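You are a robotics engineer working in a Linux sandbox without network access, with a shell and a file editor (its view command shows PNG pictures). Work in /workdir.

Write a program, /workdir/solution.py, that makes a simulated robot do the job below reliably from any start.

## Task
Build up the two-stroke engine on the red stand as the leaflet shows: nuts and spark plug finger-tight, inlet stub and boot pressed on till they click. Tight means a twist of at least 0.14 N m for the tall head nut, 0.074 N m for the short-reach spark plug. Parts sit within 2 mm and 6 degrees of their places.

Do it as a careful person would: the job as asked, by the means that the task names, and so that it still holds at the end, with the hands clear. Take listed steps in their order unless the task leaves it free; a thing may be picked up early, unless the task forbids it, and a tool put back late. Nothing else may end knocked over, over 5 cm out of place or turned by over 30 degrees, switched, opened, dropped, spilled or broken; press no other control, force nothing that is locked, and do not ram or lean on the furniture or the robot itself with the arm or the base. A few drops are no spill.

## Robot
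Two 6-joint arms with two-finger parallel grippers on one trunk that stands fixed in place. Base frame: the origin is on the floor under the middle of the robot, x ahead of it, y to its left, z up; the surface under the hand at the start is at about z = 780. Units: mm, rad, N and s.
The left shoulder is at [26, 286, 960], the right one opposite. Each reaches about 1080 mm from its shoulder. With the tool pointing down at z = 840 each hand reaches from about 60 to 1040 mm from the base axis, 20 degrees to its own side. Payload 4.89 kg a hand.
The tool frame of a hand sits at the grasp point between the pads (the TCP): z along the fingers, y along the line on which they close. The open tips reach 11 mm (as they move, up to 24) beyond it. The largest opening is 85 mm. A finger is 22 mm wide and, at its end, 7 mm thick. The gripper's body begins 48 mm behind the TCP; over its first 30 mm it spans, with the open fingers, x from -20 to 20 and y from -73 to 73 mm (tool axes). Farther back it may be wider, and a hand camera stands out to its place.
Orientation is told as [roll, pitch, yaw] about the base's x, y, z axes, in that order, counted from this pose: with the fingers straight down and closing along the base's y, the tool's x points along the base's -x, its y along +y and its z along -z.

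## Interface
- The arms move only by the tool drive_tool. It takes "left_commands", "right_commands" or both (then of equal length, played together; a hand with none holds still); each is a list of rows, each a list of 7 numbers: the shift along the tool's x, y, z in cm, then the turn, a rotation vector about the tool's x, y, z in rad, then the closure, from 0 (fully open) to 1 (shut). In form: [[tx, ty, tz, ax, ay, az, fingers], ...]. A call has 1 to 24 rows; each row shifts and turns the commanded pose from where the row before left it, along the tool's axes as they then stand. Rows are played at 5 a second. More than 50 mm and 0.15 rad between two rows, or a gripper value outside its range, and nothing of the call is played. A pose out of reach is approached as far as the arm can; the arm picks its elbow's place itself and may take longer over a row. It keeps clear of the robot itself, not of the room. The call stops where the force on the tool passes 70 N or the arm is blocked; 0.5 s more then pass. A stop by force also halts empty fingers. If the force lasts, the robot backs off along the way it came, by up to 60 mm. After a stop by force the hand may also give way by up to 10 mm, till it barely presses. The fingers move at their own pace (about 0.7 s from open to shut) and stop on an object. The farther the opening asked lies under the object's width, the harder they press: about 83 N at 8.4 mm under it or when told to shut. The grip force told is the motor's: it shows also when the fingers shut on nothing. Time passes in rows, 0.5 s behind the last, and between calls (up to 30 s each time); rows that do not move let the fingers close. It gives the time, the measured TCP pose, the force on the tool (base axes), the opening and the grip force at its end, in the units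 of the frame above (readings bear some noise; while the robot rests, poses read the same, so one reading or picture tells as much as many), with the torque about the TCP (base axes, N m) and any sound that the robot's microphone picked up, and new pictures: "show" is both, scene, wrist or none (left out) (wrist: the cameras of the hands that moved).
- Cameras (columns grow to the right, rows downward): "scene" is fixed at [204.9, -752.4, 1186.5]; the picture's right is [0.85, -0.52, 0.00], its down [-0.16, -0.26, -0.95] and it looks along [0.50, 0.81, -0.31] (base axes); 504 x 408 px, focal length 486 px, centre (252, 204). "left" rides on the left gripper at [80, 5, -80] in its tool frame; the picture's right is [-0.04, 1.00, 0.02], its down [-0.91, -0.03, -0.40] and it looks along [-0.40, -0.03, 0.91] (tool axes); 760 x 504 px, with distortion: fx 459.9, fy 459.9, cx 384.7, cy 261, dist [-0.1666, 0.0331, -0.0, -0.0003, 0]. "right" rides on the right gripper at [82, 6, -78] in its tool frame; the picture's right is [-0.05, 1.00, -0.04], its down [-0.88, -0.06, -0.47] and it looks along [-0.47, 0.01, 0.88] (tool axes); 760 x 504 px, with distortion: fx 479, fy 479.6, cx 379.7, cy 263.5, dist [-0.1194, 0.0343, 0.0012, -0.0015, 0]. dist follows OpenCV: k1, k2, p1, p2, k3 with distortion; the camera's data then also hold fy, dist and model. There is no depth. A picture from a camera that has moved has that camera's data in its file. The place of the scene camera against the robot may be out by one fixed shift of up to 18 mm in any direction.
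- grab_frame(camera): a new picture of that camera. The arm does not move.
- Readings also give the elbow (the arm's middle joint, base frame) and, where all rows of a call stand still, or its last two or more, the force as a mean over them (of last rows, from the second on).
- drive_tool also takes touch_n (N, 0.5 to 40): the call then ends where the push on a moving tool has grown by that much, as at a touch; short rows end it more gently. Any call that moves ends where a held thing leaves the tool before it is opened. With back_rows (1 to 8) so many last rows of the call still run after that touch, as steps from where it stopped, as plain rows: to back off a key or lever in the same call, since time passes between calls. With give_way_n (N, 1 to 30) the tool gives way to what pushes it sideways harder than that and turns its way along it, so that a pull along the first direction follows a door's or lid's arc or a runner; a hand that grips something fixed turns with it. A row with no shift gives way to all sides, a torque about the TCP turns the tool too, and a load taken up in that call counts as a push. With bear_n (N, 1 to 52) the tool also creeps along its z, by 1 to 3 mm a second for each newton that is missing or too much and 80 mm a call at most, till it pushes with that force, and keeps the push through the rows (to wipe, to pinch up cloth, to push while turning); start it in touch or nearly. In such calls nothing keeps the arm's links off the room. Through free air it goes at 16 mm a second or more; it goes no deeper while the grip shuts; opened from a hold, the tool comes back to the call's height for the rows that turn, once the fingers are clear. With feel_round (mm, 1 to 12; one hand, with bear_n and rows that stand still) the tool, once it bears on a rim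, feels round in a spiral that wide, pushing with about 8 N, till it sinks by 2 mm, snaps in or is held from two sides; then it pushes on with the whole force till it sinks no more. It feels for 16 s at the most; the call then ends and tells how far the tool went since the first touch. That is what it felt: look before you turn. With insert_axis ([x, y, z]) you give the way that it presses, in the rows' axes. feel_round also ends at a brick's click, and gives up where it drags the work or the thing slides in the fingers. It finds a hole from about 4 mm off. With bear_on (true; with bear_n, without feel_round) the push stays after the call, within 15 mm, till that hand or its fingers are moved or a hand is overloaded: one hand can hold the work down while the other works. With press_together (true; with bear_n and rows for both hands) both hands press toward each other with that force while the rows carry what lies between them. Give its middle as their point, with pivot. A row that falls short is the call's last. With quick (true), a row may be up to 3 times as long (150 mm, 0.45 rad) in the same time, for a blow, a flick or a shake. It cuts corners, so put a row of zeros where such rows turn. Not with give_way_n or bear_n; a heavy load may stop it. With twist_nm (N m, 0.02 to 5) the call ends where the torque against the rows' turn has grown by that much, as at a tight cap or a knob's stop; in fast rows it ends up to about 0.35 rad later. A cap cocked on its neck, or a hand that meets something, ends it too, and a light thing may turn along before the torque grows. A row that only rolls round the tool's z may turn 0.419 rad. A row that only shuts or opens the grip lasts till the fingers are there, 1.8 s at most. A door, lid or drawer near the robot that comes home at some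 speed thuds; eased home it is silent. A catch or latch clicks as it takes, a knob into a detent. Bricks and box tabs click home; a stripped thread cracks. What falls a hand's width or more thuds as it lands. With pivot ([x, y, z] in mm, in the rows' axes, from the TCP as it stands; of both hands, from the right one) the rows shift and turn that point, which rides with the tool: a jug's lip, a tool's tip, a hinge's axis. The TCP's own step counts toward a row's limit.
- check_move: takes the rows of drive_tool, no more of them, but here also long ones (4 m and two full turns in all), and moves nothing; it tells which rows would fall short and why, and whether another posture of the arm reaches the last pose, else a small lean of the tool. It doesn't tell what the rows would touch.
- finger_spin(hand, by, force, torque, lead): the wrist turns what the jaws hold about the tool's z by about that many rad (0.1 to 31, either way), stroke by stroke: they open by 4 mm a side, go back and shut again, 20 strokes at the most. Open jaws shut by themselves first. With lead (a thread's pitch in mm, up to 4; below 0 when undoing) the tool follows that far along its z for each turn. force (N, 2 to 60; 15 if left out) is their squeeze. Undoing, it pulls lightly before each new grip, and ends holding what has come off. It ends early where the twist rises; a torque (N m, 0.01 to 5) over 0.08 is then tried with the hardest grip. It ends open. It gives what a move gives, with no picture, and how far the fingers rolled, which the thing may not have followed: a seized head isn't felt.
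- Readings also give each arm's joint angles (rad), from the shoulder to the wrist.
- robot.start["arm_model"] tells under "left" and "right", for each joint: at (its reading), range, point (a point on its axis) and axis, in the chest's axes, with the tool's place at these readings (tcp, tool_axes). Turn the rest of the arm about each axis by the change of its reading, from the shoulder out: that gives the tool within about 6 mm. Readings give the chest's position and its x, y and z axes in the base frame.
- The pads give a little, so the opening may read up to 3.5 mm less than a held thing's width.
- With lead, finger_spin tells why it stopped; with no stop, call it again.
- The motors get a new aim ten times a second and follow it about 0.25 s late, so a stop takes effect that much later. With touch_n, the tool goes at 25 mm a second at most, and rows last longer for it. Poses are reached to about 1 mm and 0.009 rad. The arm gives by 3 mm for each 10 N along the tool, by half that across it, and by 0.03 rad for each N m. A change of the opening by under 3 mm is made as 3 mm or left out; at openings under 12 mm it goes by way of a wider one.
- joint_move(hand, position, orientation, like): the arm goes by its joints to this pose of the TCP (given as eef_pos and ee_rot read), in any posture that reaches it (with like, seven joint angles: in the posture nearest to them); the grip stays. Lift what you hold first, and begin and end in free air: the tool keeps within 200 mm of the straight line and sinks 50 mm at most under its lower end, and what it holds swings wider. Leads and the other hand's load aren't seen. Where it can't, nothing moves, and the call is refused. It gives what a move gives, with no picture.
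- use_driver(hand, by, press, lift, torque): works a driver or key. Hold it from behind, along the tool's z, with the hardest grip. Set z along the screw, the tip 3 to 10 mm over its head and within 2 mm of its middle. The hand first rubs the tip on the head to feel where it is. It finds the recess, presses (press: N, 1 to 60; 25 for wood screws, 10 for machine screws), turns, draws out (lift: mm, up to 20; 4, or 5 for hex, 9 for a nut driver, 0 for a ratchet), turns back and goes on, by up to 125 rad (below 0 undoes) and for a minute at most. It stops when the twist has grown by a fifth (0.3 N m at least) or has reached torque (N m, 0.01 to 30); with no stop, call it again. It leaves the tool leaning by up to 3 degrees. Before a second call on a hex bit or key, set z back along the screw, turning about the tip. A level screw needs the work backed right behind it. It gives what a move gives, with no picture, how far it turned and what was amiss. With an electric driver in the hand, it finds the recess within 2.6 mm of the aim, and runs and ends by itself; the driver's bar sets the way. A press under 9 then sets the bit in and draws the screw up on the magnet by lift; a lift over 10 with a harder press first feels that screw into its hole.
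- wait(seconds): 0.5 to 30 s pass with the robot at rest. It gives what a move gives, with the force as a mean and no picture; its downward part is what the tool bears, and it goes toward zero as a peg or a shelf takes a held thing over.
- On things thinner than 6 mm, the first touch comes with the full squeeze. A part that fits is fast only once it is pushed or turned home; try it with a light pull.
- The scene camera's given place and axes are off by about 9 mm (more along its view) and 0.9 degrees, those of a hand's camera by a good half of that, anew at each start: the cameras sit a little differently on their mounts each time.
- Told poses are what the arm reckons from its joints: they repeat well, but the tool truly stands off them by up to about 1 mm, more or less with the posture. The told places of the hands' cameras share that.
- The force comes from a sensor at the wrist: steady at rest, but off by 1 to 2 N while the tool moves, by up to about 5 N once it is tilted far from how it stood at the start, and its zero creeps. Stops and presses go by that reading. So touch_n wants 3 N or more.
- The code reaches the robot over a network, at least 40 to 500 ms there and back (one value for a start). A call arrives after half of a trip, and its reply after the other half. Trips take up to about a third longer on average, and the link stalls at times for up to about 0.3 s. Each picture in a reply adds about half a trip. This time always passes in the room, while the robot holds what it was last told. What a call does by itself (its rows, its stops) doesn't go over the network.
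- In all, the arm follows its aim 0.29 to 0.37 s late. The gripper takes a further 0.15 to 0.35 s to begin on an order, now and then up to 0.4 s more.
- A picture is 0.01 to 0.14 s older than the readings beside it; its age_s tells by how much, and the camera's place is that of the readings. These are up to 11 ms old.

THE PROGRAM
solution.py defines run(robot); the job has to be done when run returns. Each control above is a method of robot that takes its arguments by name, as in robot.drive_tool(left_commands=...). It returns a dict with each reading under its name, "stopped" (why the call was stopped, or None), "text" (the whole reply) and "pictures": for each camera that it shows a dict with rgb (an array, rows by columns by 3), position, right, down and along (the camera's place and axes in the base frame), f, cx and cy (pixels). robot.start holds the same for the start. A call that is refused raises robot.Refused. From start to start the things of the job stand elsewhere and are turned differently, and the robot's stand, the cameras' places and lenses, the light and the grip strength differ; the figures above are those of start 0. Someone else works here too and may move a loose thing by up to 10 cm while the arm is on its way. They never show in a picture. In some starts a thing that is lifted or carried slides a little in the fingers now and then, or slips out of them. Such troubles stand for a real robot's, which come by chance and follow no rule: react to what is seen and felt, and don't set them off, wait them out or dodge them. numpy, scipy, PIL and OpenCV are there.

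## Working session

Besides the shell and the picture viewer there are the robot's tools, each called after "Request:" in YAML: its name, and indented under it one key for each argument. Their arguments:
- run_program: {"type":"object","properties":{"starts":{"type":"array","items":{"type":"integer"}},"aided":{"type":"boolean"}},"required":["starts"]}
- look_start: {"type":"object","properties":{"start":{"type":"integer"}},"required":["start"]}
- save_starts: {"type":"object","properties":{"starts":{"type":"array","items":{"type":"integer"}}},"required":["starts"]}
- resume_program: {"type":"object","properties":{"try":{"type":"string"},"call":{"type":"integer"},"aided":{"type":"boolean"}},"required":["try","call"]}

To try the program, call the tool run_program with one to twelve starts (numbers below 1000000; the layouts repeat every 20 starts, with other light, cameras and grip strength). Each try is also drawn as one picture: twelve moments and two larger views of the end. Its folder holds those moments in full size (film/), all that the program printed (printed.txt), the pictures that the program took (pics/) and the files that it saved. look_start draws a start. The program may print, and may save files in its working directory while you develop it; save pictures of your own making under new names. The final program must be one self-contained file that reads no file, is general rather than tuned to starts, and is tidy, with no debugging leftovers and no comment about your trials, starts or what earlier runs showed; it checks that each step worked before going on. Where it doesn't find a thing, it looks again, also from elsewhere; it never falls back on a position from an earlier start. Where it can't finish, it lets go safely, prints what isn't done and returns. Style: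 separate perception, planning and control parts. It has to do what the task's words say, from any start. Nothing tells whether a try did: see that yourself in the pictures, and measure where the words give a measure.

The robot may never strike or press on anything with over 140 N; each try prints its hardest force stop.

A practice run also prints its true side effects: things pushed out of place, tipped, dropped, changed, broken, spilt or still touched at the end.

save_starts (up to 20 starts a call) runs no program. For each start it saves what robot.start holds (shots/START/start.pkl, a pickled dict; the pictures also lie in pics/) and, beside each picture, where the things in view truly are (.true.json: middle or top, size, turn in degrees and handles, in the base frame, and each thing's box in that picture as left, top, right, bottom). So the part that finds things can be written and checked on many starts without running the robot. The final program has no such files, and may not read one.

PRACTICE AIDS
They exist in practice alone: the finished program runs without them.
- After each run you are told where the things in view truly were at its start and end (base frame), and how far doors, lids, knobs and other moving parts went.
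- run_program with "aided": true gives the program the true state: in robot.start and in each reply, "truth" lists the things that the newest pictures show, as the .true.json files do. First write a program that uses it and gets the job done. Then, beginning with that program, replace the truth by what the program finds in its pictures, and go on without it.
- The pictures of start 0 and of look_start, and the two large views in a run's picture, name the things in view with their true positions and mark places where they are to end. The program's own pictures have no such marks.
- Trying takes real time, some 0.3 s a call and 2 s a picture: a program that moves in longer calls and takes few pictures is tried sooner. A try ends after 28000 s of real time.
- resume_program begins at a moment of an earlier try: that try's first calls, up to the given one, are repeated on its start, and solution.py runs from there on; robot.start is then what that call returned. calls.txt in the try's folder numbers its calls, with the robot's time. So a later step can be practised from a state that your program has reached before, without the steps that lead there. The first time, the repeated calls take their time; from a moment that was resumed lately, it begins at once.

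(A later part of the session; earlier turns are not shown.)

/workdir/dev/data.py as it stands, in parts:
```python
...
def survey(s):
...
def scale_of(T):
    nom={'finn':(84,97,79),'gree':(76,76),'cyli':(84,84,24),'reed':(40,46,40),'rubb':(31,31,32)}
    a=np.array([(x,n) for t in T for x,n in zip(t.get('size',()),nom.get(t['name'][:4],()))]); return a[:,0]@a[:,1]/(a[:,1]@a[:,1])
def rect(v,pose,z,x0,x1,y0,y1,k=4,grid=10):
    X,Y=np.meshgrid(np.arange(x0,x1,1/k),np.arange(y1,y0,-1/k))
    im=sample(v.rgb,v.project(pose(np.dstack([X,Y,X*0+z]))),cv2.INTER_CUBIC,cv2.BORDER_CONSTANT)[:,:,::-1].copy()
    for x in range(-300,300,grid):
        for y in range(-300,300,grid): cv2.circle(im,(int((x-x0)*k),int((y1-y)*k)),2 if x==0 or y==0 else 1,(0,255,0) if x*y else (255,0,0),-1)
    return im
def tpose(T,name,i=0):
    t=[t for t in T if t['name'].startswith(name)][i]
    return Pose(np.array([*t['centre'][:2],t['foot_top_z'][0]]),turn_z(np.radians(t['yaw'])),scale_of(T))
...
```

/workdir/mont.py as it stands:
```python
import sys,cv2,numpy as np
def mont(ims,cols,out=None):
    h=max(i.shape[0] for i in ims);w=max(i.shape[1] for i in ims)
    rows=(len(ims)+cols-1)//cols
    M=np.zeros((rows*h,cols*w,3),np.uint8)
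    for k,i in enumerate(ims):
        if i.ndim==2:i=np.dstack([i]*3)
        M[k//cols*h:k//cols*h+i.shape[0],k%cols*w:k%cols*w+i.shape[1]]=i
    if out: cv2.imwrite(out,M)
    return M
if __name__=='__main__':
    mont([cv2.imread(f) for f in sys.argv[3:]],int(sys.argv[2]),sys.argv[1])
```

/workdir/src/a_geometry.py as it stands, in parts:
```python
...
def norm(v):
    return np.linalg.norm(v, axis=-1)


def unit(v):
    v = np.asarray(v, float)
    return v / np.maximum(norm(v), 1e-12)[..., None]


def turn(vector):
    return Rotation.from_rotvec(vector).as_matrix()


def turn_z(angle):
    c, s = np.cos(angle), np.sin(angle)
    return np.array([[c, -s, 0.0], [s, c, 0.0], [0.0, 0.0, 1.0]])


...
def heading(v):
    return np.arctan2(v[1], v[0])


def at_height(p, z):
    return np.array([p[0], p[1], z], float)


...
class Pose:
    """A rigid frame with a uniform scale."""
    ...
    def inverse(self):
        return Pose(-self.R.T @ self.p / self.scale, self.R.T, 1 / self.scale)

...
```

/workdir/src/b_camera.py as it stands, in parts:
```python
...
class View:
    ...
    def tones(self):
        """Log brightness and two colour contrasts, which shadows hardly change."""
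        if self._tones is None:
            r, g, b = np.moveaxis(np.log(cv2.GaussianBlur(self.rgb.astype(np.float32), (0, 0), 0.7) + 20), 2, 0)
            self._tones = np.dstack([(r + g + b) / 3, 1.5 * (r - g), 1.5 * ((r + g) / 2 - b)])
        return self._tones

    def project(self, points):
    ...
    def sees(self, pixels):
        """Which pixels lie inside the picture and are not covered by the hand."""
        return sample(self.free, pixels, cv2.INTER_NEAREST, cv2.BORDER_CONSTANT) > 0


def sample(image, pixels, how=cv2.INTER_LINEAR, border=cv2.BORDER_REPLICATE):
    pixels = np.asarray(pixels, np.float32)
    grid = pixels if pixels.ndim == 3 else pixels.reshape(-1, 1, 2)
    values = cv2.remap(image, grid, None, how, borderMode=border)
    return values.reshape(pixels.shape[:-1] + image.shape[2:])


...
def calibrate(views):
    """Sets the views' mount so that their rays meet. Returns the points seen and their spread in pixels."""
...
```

View /workdir/v/a.png

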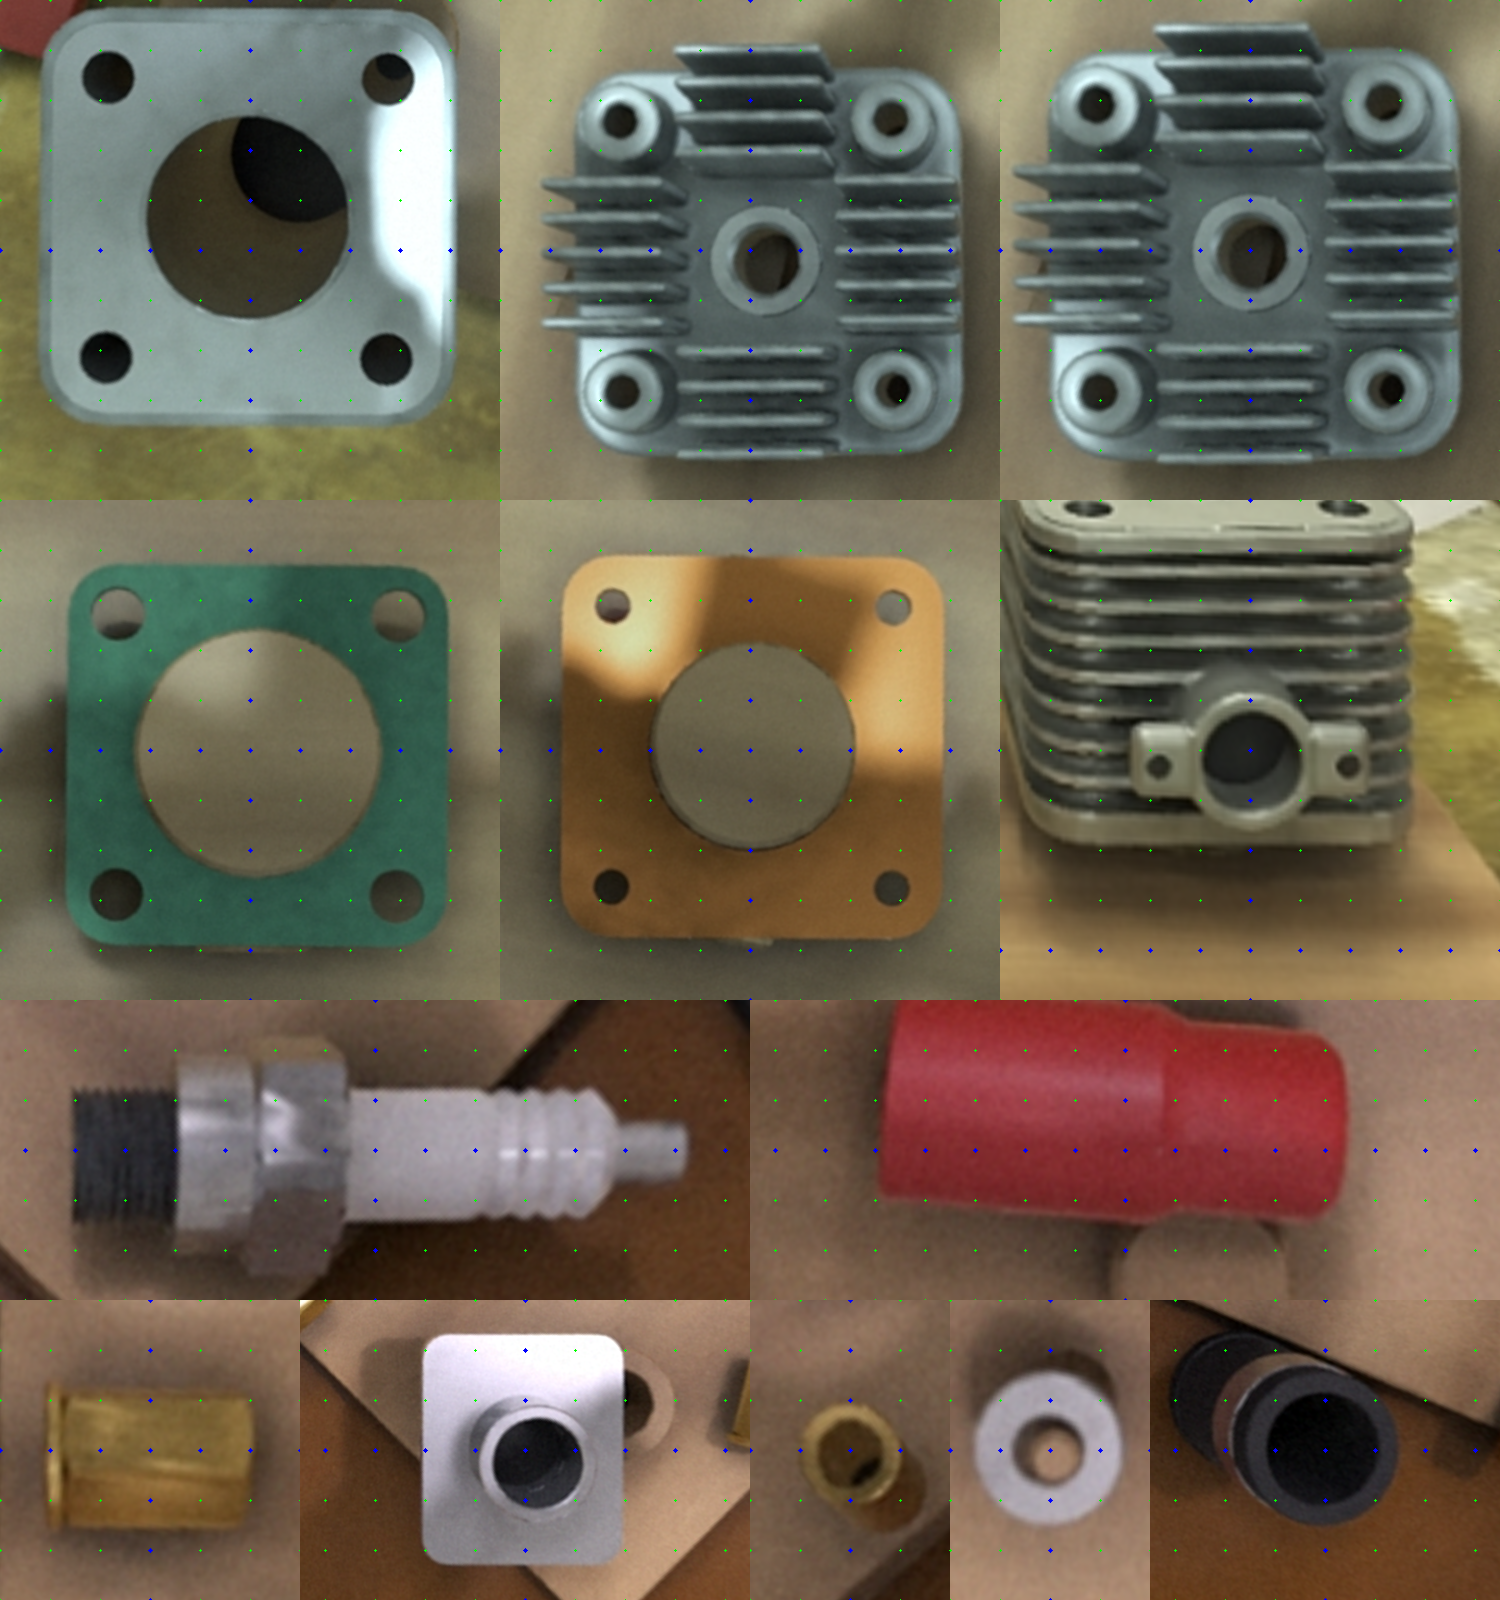

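```bash
cd /workdir; cat > src/c_shapes.py <<'E'
# =====================================================================================
# Perception: shapes of the parts, at nominal size, with the origin at the foot of the axis
# =====================================================================================

def disc(diameter, x=0.0, y=0.0, sides=None):
    sides = sides or int(np.clip(4 * round(diameter / 3), 16, 48))
    angles = (np.arange(sides) + 0.5) * 2 * np.pi / sides
    return np.c_[np.cos(angles), np.sin(angles)] * diameter / 2 / np.cos(np.pi / sides) + [x, y]


def slab(width, depth, radius=0.0, x=0.0, y=0.0):
    """Outline of a rectangle with rounded corners."""
    outline = []
    for k, corner in enumerate([(1, 1), (-1, 1), (-1, -1), (1, -1)]):
        angles = np.pi / 2 * (k + np.linspace(0, 1, 3 + int(radius / 3) if radius else 1))
        middle = np.multiply(corner, [width / 2 - radius, depth / 2 - radius])
        outline.append(middle + radius * np.c_[np.cos(angles), np.sin(angles)])
    return np.vstack(outline) + [x, y]


class Shape:
    """A body made of convex prisms, with the edges that a camera can see on it."""

    def __init__(self, spacing=2.0):
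        self.spacing = spacing
        self.planes = []
        self.edges = np.zeros((0, 4, 3))        # place, tangent and the two faces' normals
        self.sharp = np.zeros(0, bool)
        self.skin = np.zeros((0, 3))

    def _along(self, a, b):
        count = max(1, int(round(norm(b - a) / self.spacing)))
        return a + np.outer((np.arange(count) + 0.5) / count, b - a)

    def _edge(self, a, b, one, other, sharp):
        rows = [(p, unit(b - a), one, other) for p in self._along(a, b)]
        self.edges = np.concatenate([self.edges, rows])
        self.sharp = np.r_[self.sharp, [sharp] * len(rows)]

    def solid(self, outline, low, high, shows="top sides bottom", frame=Pose(np.zeros(3)), taper=1.0):
        """Adds a prism. `shows` names those of its edges that stand out in a picture."""
        middle = outline.mean(0)
        foot = frame(np.c_[outline, np.full(len(outline), low)])
        top = frame(np.c_[middle + (outline - middle) * taper, np.full(len(outline), high)])
        walls = unit(np.cross(np.roll(foot, -1, 0) - foot, top - foot))
        normals = np.vstack([walls, frame.axis, -frame.axis])
        self.planes.append((normals, np.sum(normals * np.vstack([foot, top[0], foot[0]]), 1)))
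        for i, wall in enumerate(walls):
            j = (i + 1) % len(walls)
            lines = {"top": (top[i], top[j], frame.axis, True),
                     "bottom": (foot[i], foot[j], -frame.axis, True),
                     "sides": (foot[i], top[i], walls[i - 1], wall @ walls[i - 1] < 0.3)}
            for name, (a, b, beside, sharp) in lines.items():
                self.skin = np.vstack([self.skin, a, self._along(a, b)])
                if name in shows:
                    self._edge(a, b, wall, beside, sharp)
        return self

    def mark(self, outline, z, facing=1, frame=Pose(np.zeros(3))):
        """Adds an outline that lies in a face, such as the rim of a hole."""
        ring = frame(np.c_[outline, np.full(len(outline), z)])
        for a, b in zip(ring, np.roll(ring, -1, 0)):
            self._edge(a, b, facing * frame.axis, facing * frame.axis, True)
        return self

    def hides(self, points, eye, margin=-0.25):
        """Which points the body covers, seen from eye."""
        hidden = np.zeros(len(points), bool)
        sight = unit(eye - points)
        for normals, offsets in self.planes:
            rate = sight @ normals.T
            rate[np.abs(rate) < 1e-9] = 1e-9
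            meet = (offsets + margin - points @ normals.T) / rate
            enter = np.where(rate < 0, meet, 0).max(1)
            hidden |= np.maximum(enter, 0) < np.where(rate > 0, meet, np.inf).min(1)
        return hidden

    def outline_from(self, eye):
        """Places and tangents of the edges that are visible from eye."""
        facing = np.einsum("nij,nj->ni", self.edges[:, 2:], eye - self.edges[:, 0]) > 0
        edges = self.edges[np.where(self.sharp, facing.any(1), facing[:, 0] != facing[:, 1])]
        edges = edges[~self.hides(edges[:, 0], eye)]
        return edges[:, 0], edges[:, 1]

    def distance(self, points):
        """A lower bound of each point's distance from the body, below zero inside it."""
        return np.min([(points @ normals.T - offsets).max(-1) for normals, offsets in self.planes], 0)


STUDS = np.array([(-28.0, -28.0), (28.0, 28.0), (28.0, -28.0), (-28.0, 28.0)])   # dowels go on the first two
INLET = np.array([77.0, 0.0, 70.0])
DECK_Z, STUD_TOP_Z = 91.0, 190.0
FACING_FRONT = Pose(np.zeros(3), turn([np.pi / 2, 0, 0]))


def crankcase_shape():
    shape = Shape(3.0)
    shape.solid(slab(210, 150, 0, 15), 0, 10, "top")
    shape.solid(slab(82, 82, 13), 10, DECK_Z, "top").mark(disc(46), DECK_Z)
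    shape.solid(disc(40), DECK_Z, 116, "top sides")
    shape.solid(slab(46, 52, 1, INLET[0]), 25, INLET[2], "top").mark(slab(26, 32, 1, INLET[0]), INLET[2])
    shape.solid(slab(160, 50, 0, 25), 25, 56, "")
    shape.solid(disc(56, 0, 45), -66, -41, "", FACING_FRONT).solid(disc(13, 0, 45), 41, 66, "", FACING_FRONT)
    for k, (x, y) in enumerate(STUDS):
        shape.solid(disc(6, x, y), DECK_Z, STUD_TOP_Z, "top sides")
        if k < 2:
            shape.mark(disc(10.3, x, y), DECK_Z)
    return shape


def plate_shape(side, radius, height, hole, bore):
    shape = Shape().solid(slab(side, side, radius), 0, height, "top").mark(disc(bore), height)
    for x, y in STUDS:
        shape.mark(disc(hole, x, y), height)
    return shape


def barrel_shape():
    shape = plate_shape(84, 13, 79, 10.5, 40.5)
    shape.solid(disc(27, 0, 37.5), 42, 55, "top sides", FACING_FRONT).mark(disc(20, 0, 37.5), 55, 1, FACING_FRONT)
    return shape.solid(slab(48, 14, 0, 0, 37.5), 50, 55, frame=FACING_FRONT)


def head_shape():
    shape = Shape().solid(slab(84, 84, 14), 0, 8, "top")
    for x, y in STUDS:
        shape.solid(disc(17, x, y), 8, 13, "top").mark(disc(7, x, y), 13)
    shape.solid(disc(23), 8, 13, "top").mark(disc(14), 13)
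    fins = [(25, x, y) for x in (-29, 29) for y in (-14, -7, 0, 7, 14)]
    fins += [(29, 0, side * y) for side in (-1, 1) for y in (21, 28, 35, 41)]
    for length, x, y in fins:
        shape.solid(slab(length, 2, 0, x, y), 8, 24, "top")
    return shape


def reed_shape():
    shape = Shape().solid(slab(40, 46, 5), 26, 30, "top bottom")
    shape.solid(disc(22), 30, 40, "top sides").mark(disc(18), 40)
    wedge = np.array([(-2.0, 0.0), (2.0, 0.0), (12.0, 26.0), (-12.0, 26.0)])
    return shape.solid(wedge, -15, 15, frame=FACING_FRONT)


def tube_shape(outer, inner, height, spacing):
    return Shape(spacing).solid(disc(outer), 0, height).mark(disc(inner), height).mark(disc(inner), 0, -1)


def nut_shape():
    shape = Shape(1.2).solid(disc(14), 0, 1.3).solid(disc(12, sides=6), 1.3, 20, "top sides")
    return shape.mark(disc(6), 20).mark(disc(6), 0, -1)


def plug_shape():
    shape = Shape(1.2).solid(disc(13.6), 0, 10.3, "sides bottom").solid(disc(20), 10.3, 18, "sides bottom")
    shape.solid(disc(20.8, sides=6), 18, 27).solid(disc(13), 27, 52, "sides")
    return shape.solid(disc(13), 52, 54, "sides", taper=0.55).solid(disc(6), 54, 61, "top sides")


def boot_shape():
    shape = Shape().solid(disc(21), 0, 26, "sides bottom").mark(disc(13), 0, -1)
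    shape.solid(disc(21), 26, 29, "sides", taper=0.88).solid(disc(18.5), 29, 42, "sides")
    return shape.solid(disc(18.5), 42, 44, "top sides", taper=0.8)


SHAPES = {
    "crankcase": crankcase_shape(),
    "reed block": reed_shape(),
    "inlet stub": tube_shape(30, 22, 32, 2.0),
    "dowel": tube_shape(10, 6.6, 14, 1.5),
    "base gasket": plate_shape(76, 10, 1.2, 10.6, 50),
    "barrel": barrel_shape(),
    "head gasket": plate_shape(76, 10, 0.8, 7, 41.5),
    "head": head_shape(),
    "washer": Shape().solid(disc(15), 0, 1.6, "top").mark(disc(6.8), 1.6),
    "nut": nut_shape(),
    "spark plug": plug_shape(),
    "boot": boot_shape(),
}


E
cat > src/d_fit.py <<'E'
# =====================================================================================
# Perception: laying shapes over pictures
# =====================================================================================

def visible_edges(shape, pose, view, covers=()):
    """The shape's edge points in a view: places on the shape, pixels and normals in the picture."""
    points, tangents = shape.outline_from(pose.inverse()(view.pose.p))
    pixels = view.project(pose(points))
    step = view.project(pose(points + 0.5 * tangents)) - pixels
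    keep = view.sees(pixels) & (norm(step) > 0.15 * np.median(norm(step)))
    for body, place in covers:
        inside = place.inverse()
        keep &= ~body.hides(inside(pose(points)), inside(view.pose.p), 0.5)
    return points[keep], pixels[keep], unit(step[keep])[:, ::-1] * [1, -1]


def edge_offsets(view, pixels, normals, reach):
    """For each point, the distance along its normal to the most fitting edge, and how clear that is (0 to 1)."""
    steps = np.arange(-reach - 1, reach + 1.01, 0.5)
    line = pixels[:, None] + steps[None, :, None] * normals[:, None]
    along = (normals[:, ::-1] * [1, -1])[:, None]
    before, at, after = (sample(view.tones, line + k * along) for k in (-1, 0, 1))
    mean = (before + at + after) / 3
    across = np.sum((mean[:, 2:] - mean[:, :-2]) ** 2, 2)
    askew = np.sum((after - before) ** 2, 2)[:, 1:-1] / 4
    slope = np.sqrt(np.maximum(across - 3 * askew, 0))
    peak = (slope[:, 1:-1] >= slope[:, :-2]) & (slope[:, 1:-1] > slope[:, 2:])
    clarity = peak * slope[:, 1:-1] ** 2 / (slope[:, 1:-1] ** 2 + 0.04 ** 2)
    best = np.argmax(clarity * slope[:, 1:-1] ** 0.3 * np.exp(-0.5 * (steps[2:-2] / reach) ** 2), 1)
    rows = np.arange(len(best))
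    a, b, c = (np.sqrt(across[rows, best + k]) for k in range(3))
    return steps[best + 2] + 0.5 * np.clip((c - a) / (2 * (2 * b - a - c) + 1e-9), -1, 1), clarity[rows, best]


def support(shape, pose, views, covers=(), sharpness=0.9):
    """The share (0 to 1) of the shape's visible edges that the pictures bear out."""
    scores = [np.zeros(8)]
    for view in views:
        _, pixels, normals = visible_edges(shape, pose, view, covers)
        if len(pixels):
            offsets, clarity = edge_offsets(view, pixels, normals, 2.0)
            scores.append(clarity * np.exp(-0.5 * (offsets / sharpness) ** 2))
    return float(np.concatenate(scores).mean())


def nudged(pose, x, about):
    """The pose shifted by x[:3], and turned by x[3:6] and scaled by exp(x[6]) about a point of its own."""
    R, scale = turn(x[3:6]) @ pose.R, pose.scale * np.exp(x[6])
    return Pose(pose(about) + x[:3] - R @ about * scale, R, scale)


def fit(shape, guess, views, shift=5.0, rise=2.0, tilt=0.0, yaw=0.2, size=0.0, covers=(), reaches=(6, 4, 3, 2, 2)):
    """Moves the shape from a guessed pose onto the pictures' edges. The keywords tell how unsure the guess is."""
    doubt = np.array([shift, shift, rise, tilt, tilt, yaw, size]) + 1e-7
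    about = shape.edges[:, 0].mean(0)
    x = np.zeros(7)
    for reach in reaches:
        pose = nudged(guess, x, about)
        slopes, offsets, weights = [np.zeros((1, 7))], [[0.0]], [[0.0]]
        for view in views:
            points, pixels, normals = visible_edges(shape, pose, view, covers)
            if len(points):
                offset, clarity = edge_offsets(view, pixels, normals, reach)
                world = pose(points)
                pull = np.einsum("knj,nj->nk", view.project(world + 0.1 * np.eye(3)[:, None]) - pixels, normals) / 0.1
                arm = world - pose(about)
                slopes.append(np.c_[pull, np.cross(arm, pull), np.sum(arm * pull, 1)])
                offsets.append(offset)
                weights.append(clarity)
        slopes, offsets, weights = np.vstack(slopes) * doubt, np.concatenate(offsets), np.concatenate(weights)
        step = np.zeros(7)
        for softness in np.array([1.0, 0.6, 0.4, 0.3, 0.25]) * reach:
            weighted = slopes.T * (weights / (1 + ((offsets - slopes @ step) / softness) ** 2) ** 2)
            step = np.linalg.solve(weighted @ slopes + 2 * np.eye(7), weighted @ offsets - 2 * x / doubt)
        x += step * doubt
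    return nudged(guess, x, about)


E
cat >> dev/data.py <<'E'
def overlay(v,items,k=2,half=None,covers=(),centre=None,gain=1):
    im=cv2.resize(v.rgb[:,:,::-1],None,fx=k,fy=k,interpolation=cv2.INTER_CUBIC); allp=[]
    if gain!=1: im=cv2.convertScaleAbs(im,alpha=gain)
    for sh,po in items:
        sh=SHAPES[sh] if isinstance(sh,str) else sh
        _,px,n=visible_edges(sh,po,v,covers); allp.append(v.project(po(sh.edges[:,0].mean(0))))
        if not len(px): continue
        o,c=edge_offsets(v,px,n,2.)
        for p,g in zip(px,c*np.exp(-.5*o*o/.81)): cv2.circle(im,tuple(np.round(((p+.5)*k-.5)*8).astype(int)),7,(0,255,0) if g>.4 else (255,0,255),-1,cv2.LINE_AA,3)
    if half:
        c=(np.mean(allp,0) if centre is None else v.project(centre))*k
        im=cv2.warpAffine(im,np.array([[1,0,round(half-c[0])],[0,1,round(half-c[1])]],float),(2*half,2*half))
    return im
def label(im,t,y=14):
    im=np.ascontiguousarray(im); cv2.putText(im,str(t),(3,y),0,.45,(0,0,0),3); cv2.putText(im,str(t),(3,y),0,.45,(255,255,255),1); return im
E
cat > dev/t2.py <<'E'
from data import *
def part(sh,P,views,cov=(),**kw):
    q=fit(sh,P,views,shift=2,rise=3,yaw=0,size=.05,covers=cov,reaches=(4,3,2,2),**kw); r=P.inverse()@q; c=sh.edges[:,0].mean(0)
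    return np.r_[r(c),r.scale,support(sh,q,views,cov)]
M=lambda o,z:Shape().mark(o,z)
for s in (6,14):
    V,T=survey(s); P=tpose(T,'stand'); P.p=P([-15,0,0])
    for side in ('left','right'):
        E=[v for v in V if v.tag=='engine' and v.side==side]
        Q=fit(SHAPES['crankcase'],P,E,size=.0,rise=1e-3,reaches=(8,6,4,3,2,2)); print(s,side,Q.p-P.p,Q.scale/P.scale,support(SHAPES['crankcase'],Q,E))
        for n,sh in dict(plate=M(slab(210,150,0,15),10),deck=M(slab(82,82,13),91),bore=M(disc(46),91),pist=M(disc(40),116),pk=M(slab(46,52,1,77),70),pki=M(slab(26,32,1,77),70),**{f'tip{k}':M(disc(6,x,y),190) for k,(x,y) in enumerate(STUDS)}).items():
            print('  ',n,part(sh,Q,E))
mont([overlay(v,[('crankcase',Q)],2,330) for v in E],2,'../v/a.png')
E
cd dev; python3 t2.py
```

```text
6 left [ 0.35 -1.08  0.  ] 1.000000000006689 0.5902895110306404
   plate [14.13 -0.47 11.95  1.    0.66]
   deck [-0.03 -0.19 92.31  1.01  0.71]
   bore [ 0.04 -0.1  92.3   1.03  0.72]
   pist [  0.07  -0.29 116.96   1.01   0.77]
   pk [77.69 -1.23 69.5   1.06  0.45]
   pki [76.39  0.48 67.6   1.03  0.45]
   tip0 [-28.27 -28.23 190.57   1.02   0.55]
   tip1 [ 28.21  27.8  190.82   1.01   0.6 ]
   tip2 [ 27.99 -28.18 190.76   1.     0.43]
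   tip3 [-28.06  27.89 190.88   1.01   0.63]
6 right [ 0.44 -0.56  0.  ] 1.0000000000021045 0.5953973369097069
   plate [13.98 -0.45 11.25  1.    0.59]
   deck [ 0.   -0.38 92.14  1.    0.66]
   bore [ 0.26 -0.29 92.16  1.03  0.66]
   pist [  0.19  -0.28 116.54   1.01   0.67]
   pk [76.71 -2.71 71.71  1.01  0.38]
   pki [76.37 -0.6  71.34  1.01  0.36]
   tip0 [-27.85 -28.32 190.54   1.01   0.53]
   tip1 [ 28.42  27.87 190.26   1.     0.51]
   tip2 [ 28.17 -28.39 190.29   1.01   0.52]
   tip3 [-27.37  26.41 191.74   0.99   0.51]
14 left [-0.78 -0.88  0.  ] 0.9999999999902398 0.5380496861380033
   plate [14.44 -0.67 11.25  1.    0.63]
   deck [ 0.27  0.01 91.37  1.01  0.62]
   bore [ 0.44 -0.19 91.53  1.01  0.55]
   pist [  0.32  -0.02 115.79   1.01   0.64]
   pk [77.48  0.94 71.61  1.07  0.39]
   pki [75.42  1.11 68.7   1.01  0.37]
   tip0 [-27.98 -27.72 189.29   1.01   0.57]
   tip1 [ 28.38  28.45 189.17   1.01   0.41]
   tip2 [ 28.42 -27.74 189.17   1.01   0.45]
   tip3 [-27.57  28.15 189.53   1.     0.38]
14 right [ 0.54 -0.82  0.  ] 1.000000000002483 0.4775364227477843
   plate [14.58 -0.65 11.91  1.    0.54]
   deck [ 0.48 -0.75 92.34  1.01  0.69]
   bore [ 0.62 -0.95 92.48  1.01  0.62]
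   pist [  0.62  -0.78 116.64   1.02   0.59]
   pk [77.46 -4.09 72.04  1.05  0.38]
   pki [75.88 -3.12 71.45  1.    0.42]
   tip0 [-27.03 -29.88 191.54   1.     0.5 ]
   tip1 [ 28.23  27.72 190.23   1.     0.21]
   tip2 [ 28.58 -28.81 190.81   1.01   0.52]
   tip3 [-27.57  27.68 190.01   1.     0.38]
```

View /workdir/v/a.png

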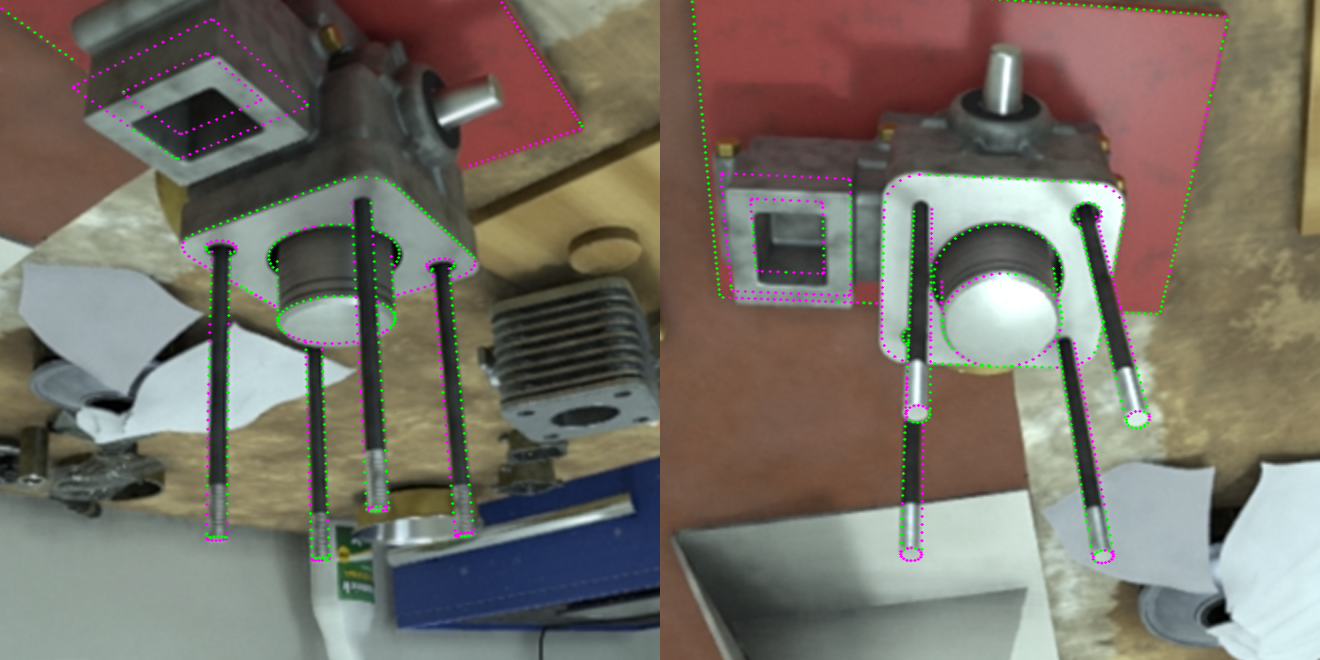

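```bash
cd /workdir; python3 - <<'E'
import re
f='src/b_camera.py'; s=open(f).read()
a=s.index('        """Log brightness'); b=s.index('        return self._tones')
s=s[:a]+'''        """Brightness and two colour contrasts, relative to the brightness round about."""
        if self._tones is None:
            r, g, b = np.moveaxis(cv2.GaussianBlur(self.rgb.astype(np.float32), (0, 0), 0.7), 2, 0)
            grey = (r + g + b) / 3
            self._tones = np.dstack([grey, r - g, (r + g) / 2 - b]) / (cv2.blur(grey, (41, 41)) + 20)[..., None]
'''+s[b:]
open(f,'w').write(s)
f='src/c_shapes.py'; s=open(f).read()
s=s.replace('[77.0, 0.0, 70.0]','[76.0, 0.0, 82.0]').replace('91.0, 190.0','92.0, 190.0').replace('slab(210, 150, 0, 15), 0, 10','slab(210, 150, 0, 14), 0, 12').replace('13), 10, DECK_Z','13), 12, DECK_Z').replace('slab(46, 52, 1','slab(44, 50, 1').replace('slab(26, 32, 1','slab(25, 31, 1')
s=s.replace('''shape.solid(disc(6, x, y), DECK_Z, STUD_TOP_Z, "top sides")''','''shape.solid(disc(5.6, x, y), DECK_Z, 174, "sides").solid(disc(6, x, y), 174, STUD_TOP_Z, "top sides")''')
open(f,'w').write(s)
E
cat > dev/t2.py <<'E'
from data import *
import collections
def part(sh,P,views,cov=(),**kw):
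    q=fit(sh,P,views,shift=2,rise=3,yaw=0,size=.05,covers=cov,reaches=(3,3,2,2),**kw); r=P.inverse()@q; c=sh.edges[:,0].mean(0)
    return np.r_[r(c),r.scale,support(sh,q,views,cov)]
M=lambda o,z:Shape().mark(o,z)
def many(os,z):
    s=Shape()
    for o in os: s.mark(o,z)
    return s
acc=collections.defaultdict(list)
for s in (6,14,0,2,3,4,7,9,10,11,15,16):
    V,T=survey(s); sc=scale_of(T)
    jobs=[]
    if s in(6,14):
        P=tpose(T,'stand'); P.p=P([-14,0,0])
        for side in ('left','right'): jobs.append(('crankcase',P,[v for v in V if v.tag=='engine' and v.side==side],dict(plate=M(slab(210,150,0,14),12),deck=M(slab(82,82,13),92),bore=M(disc(46),92),pist=M(disc(40),116),pk=M(slab(44,50,1,76),82),pki=M(slab(25,31,1,76),82),tip=M(disc(6,28,28),190),cb=M(disc(10.3,-28,-28),92))))
    LB=[v for v in V if v.tag=='board' and v.side=='left']; RB=[v for v in V if v.side=='right' and v.tag not in('over','engine')]
    P=tpose(T,'finn'); P.p=P([0,6.5,0])
    pl=lambda a,r,h,ho,b:dict(out=M(slab(a,a,r),h),holes=many([disc(ho,x,y) for x,y in STUDS],h),hole=M(disc(ho,28,28),h),bore=M(disc(b),h))
    jobs.append(('barrel',P,LB,pl(84,13,79,10.5,40.5)))
    jobs.append(('base gasket',tpose(T,'green'),LB,pl(76,10,1.2,10.6,50)))
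    jobs.append(('head gasket',tpose(T,'copper'),LB,pl(76,10,.8,7,41.5)))
    jobs.append(('head',tpose(T,'cyl'),LB,dict(out=M(slab(84,84,14),8),holes=many([disc(7,x,y) for x,y in STUDS],13),hole=M(disc(7,28,28),13),boss=M(disc(17,28,28),13),pb=M(disc(23),13),ph=M(disc(14),13),fins=many([slab(25,2,0,x,y) for x in(-29,29) for y in(-14,-7,0,7,14)],24),f41=many([slab(29,2,0,0,y) for y in(-41,41)],24))))
    jobs.append(('reed block',tpose(T,'reed'),RB,dict(fl=M(slab(40,46,5),30),so=M(disc(22),40),si=M(disc(18),40))))
    jobs.append(('inlet stub',tpose(T,'rubb'),RB,dict(so=M(disc(30),32),si=M(disc(22),32))))
    for name,P,E,parts in jobs:
        if s==10 and name[0]=='r': continue
        Q=fit(SHAPES[name],P,E,size=.0,rise=1e-3,reaches=(6,4,3,2,2)); acc[name,'all'].append(np.r_[Q.p-P.p,1,support(SHAPES[name],Q,E)])
        for n,sh in parts.items(): acc[name,n].append(part(sh,Q,E))
np.set_printoptions(precision=3)
for k,v in acc.items(): print(k,np.median(v,0))
E
cd dev; python3 t2.py
```

```text
('crankcase', 'all') [ 0.056 -0.209  0.     1.     0.686]
('crankcase', 'plate') [14.004 -0.013 11.541  0.997  0.612]
('crankcase', 'deck') [-0.085 -0.033 92.229  1.001  0.664]
('crankcase', 'bore') [ 0.011  0.08  92.26   1.032  0.644]
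('crankcase', 'pist') [ -0.033   0.057 116.75    1.01    0.677]
('crankcase', 'pk') [74.133 -0.086 80.23   0.999  0.8  ]
('crankcase', 'pki') [74.036 -0.042 79.876  1.019  0.791]
('crankcase', 'tip') [ 28.011  28.108 190.325   1.002   0.473]
('crankcase', 'cb') [-27.937 -27.995  92.348   0.985   0.66 ]
('barrel', 'all') [-0.44   0.151 -0.     1.     0.604]
('barrel', 'out') [-0.056 -0.174 77.785  0.998  0.792]
('barrel', 'holes') [-0.066 -0.246 78.949  0.996  0.825]
('barrel', 'hole') [27.882 27.768 78.962  0.973  0.828]
('barrel', 'bore') [-0.047 -0.179 78.754  0.994  0.899]
('base gasket', 'all') [-0.085  0.089 -0.     1.     0.698]
('base gasket', 'out') [-0.014 -0.007  1.133  1.001  0.888]
('base gasket', 'holes') [-0.001 -0.002  1.25   0.998  0.852]
('base gasket', 'hole') [27.971 27.977  1.169  0.991  0.779]
('base gasket', 'bore') [ 0.022 -0.012  1.489  0.975  0.843]
('head gasket', 'all') [ 0.338 -0.06   0.     1.     0.825]
('head gasket', 'out') [0.01  0.006 0.844 1.003 0.873]
('head gasket', 'holes') [-0.01   0.002  1.07   0.998  0.856]
('head gasket', 'hole') [27.974 27.952  1.121  0.984  0.808]
('head gasket', 'bore') [ 0.014 -0.     1.195  1.001  0.8  ]
('head', 'all') [-0.082 -0.238 -0.     1.     0.541]
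('head', 'out') [-0.012  0.002  8.207  0.993  0.511]
('head', 'holes') [-0.164  0.233 16.158  1.003  0.68 ]
('head', 'hole') [27.889 28.607 14.54   1.007  0.458]
('head', 'boss') [28.147 28.1   12.093  1.023  0.474]
('head', 'pb') [-0.022  0.082 11.244  0.997  0.646]
('head', 'ph') [ 0.059  0.027 11.257  1.051  0.604]
('head', 'fins') [-0.117  0.072 23.548  1.001  0.744]
('head', 'f41') [-0.072 -0.052 23.528  0.988  0.765]
('reed block', 'all') [-0.378  0.104 -0.     1.     0.571]
('reed block', 'fl') [ 0.065  0.03  29.12   1.006  0.8  ]
('reed block', 'so') [-0.113  0.008 39.957  0.976  0.569]
('reed block', 'si') [-0.086 -0.11  39.856  0.936  0.814]
('inlet stub', 'all') [-0.729 -0.154 -0.     1.     0.598]
('inlet stub', 'so') [-0.169  0.078 31.493  1.029  0.733]
('inlet stub', 'si') [-0.119  0.062 31.667  1.018  0.756]
```

```bash
cd /workdir; python3 - <<'E'
f='src/c_shapes.py'; s=open(f).read()
for a,b in [('[76.0, 0.0, 82.0]','[74.0, 0.0, 80.0]'),('slab(25, 31, 1','slab(25.5, 31.5, 1'),('disc(46), DECK_Z','disc(47.4), DECK_Z'),('DECK_Z, 116,','DECK_Z, 116.6,'),
 ('disc(17, x, y), 8, 13, "top").mark(disc(7, x, y), 13)','disc(16, x, y), 8, 16, "top").mark(disc(7, x, y), 16)'),('disc(23), 8, 13, "top").mark(disc(14), 13)','disc(23), 8, 11.2, "top").mark(disc(14.7), 11.2)'),('x, y), 8, 24, "top")','x, y), 8, 23.6, "top")'),('(21, 28, 35, 41)','(21, 28, 35, 40.6)'),
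 ('slab(40, 46, 5), 26, 30','slab(40, 46, 5), 25, 29'),('disc(22), 30, 40, "top sides").mark(disc(18), 40)','disc(21.7), 29, 40, "top sides").mark(disc(17), 40)'),('(12.0, 26.0), (-12.0, 26.0)','(12.0, 25.0), (-12.0, 25.0)'),('tube_shape(30, 22, 32','tube_shape(30.7, 22.4, 32'),('1.2, 10.6, 50)','1.2, 10.6, 49)'),('plate_shape(84, 13, 79, 10.5, 40.5)','plate_shape(84, 13, 79, 10.3, 40.4, 1.1)'),
 ('hole, bore):\n    shape = Shape().solid(slab(side, side, radius), 0, height, "top")','hole, bore, bevel=0.0):\n    shape = Shape().solid(slab(side, side, radius), 0, height - bevel, "top")')]:
    assert a in s,a; s=s.replace(a,b)
open(f,'w').write(s)
E
cat > dev/t1.py <<'E'
from data import *
acc=[];acl=[];ims=[]
for s in (0,1,2,3,4,7,10,11,12,15,16,17,18,19):
    V,T=survey(s); sc=scale_of(T)
    W=np.array([t['centre'] for t in T if 'washer' in t['name']]); d=W[3]-W[0]
    zb=max(t['foot_top_z'][0] for t in T if t['name'][:4] in('holl','rubb'))
    P=Pose(at_height(W.mean(0),zb),turn_z(heading(d)),sc)
    pts,_=calibrate([v for v in V if v.side=='left']); h=pts[:,2]; h=h[h<zb-3]; zt=np.median(h)
    print(s,round(sc,3),round(norm(d)/3/sc,2),'board',round((zb-zt)/sc,1),'washer',round((W[:,2].mean()-zt)/sc,1),[round((tpose(T,n).p[2]-zt)/sc,1) for n in('gre','cop','cyl','fin')],np.degrees(P.yaw).round())
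    v=[v for v in V if v.tag=='board' and v.side=='right']
    acc.append([rect(v[0],P,4,-110,160,-50,230,2.7),rect(v[3],P,4,-110,160,-50,230,2.7)])
m=np.median(acc,0).astype(np.uint8)
mont([m[0],m[1]],2,'../v/a.png')
E
cd dev; python3 t1.py
```

```text
0 0.944 43.86 board 9.1 washer 19.7 [np.float64(26.1), np.float64(27.1), np.float64(21.8), np.float64(11.2)] -86.0
1 0.941 43.98 board 9.2 washer 19.8 [np.float64(24.0), np.float64(24.0), np.float64(19.8), np.float64(10.2)] -93.0
2 1.069 43.81 board 9.9 washer 19.3 [np.float64(21.2), np.float64(22.1), np.float64(18.4), np.float64(9.0)] -85.0
3 0.941 43.91 board 9.6 washer 19.2 [np.float64(23.4), np.float64(23.4), np.float64(19.2), np.float64(9.6)] -90.0
4 1.043 43.84 board 10.4 washer 20.0 [np.float64(22.8), np.float64(22.8), np.float64(19.0), np.float64(9.4)] -98.0
7 0.975 43.79 board 9.9 washer 20.2 [np.float64(23.3), np.float64(23.3), np.float64(19.2), np.float64(9.9)] -98.0
10 1.056 43.99 board 10.1 washer 19.6 [np.float64(22.5), np.float64(22.5), np.float64(18.7), np.float64(9.2)] -98.0
11 0.961 44.08 board 8.6 washer 19.0 [np.float64(24.2), np.float64(24.2), np.float64(20.1), np.float64(9.7)] -82.0
12 0.945 43.84 board 9.1 washer 19.7 [np.float64(25.0), np.float64(25.0), np.float64(20.7), np.float64(10.1)] -86.0
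15 0.988 43.58 board 9.5 washer 19.7 [np.float64(22.7), np.float64(22.7), np.float64(18.6), np.float64(9.5)] -82.0
16 1.021 44.07 board 9.6 washer 19.4 [np.float64(22.3), np.float64(22.3), np.float64(18.4), np.float64(8.6)] -88.0
17 1.024 44.11 board 8.4 washer 18.2 [np.float64(23.1), np.float64(23.1), np.float64(19.2), np.float64(8.4)] -101.0
18 1.002 44.47 board 8.6 washer 18.5 [np.float64(24.5), np.float64(24.5), np.float64(19.5), np.float64(7.6)] -77.0
19 0.975 43.93 board 9.4 washer 19.6 [np.float64(22.7), np.float64(22.7), np.float64(19.6), np.float64(9.4)] -81.0
```

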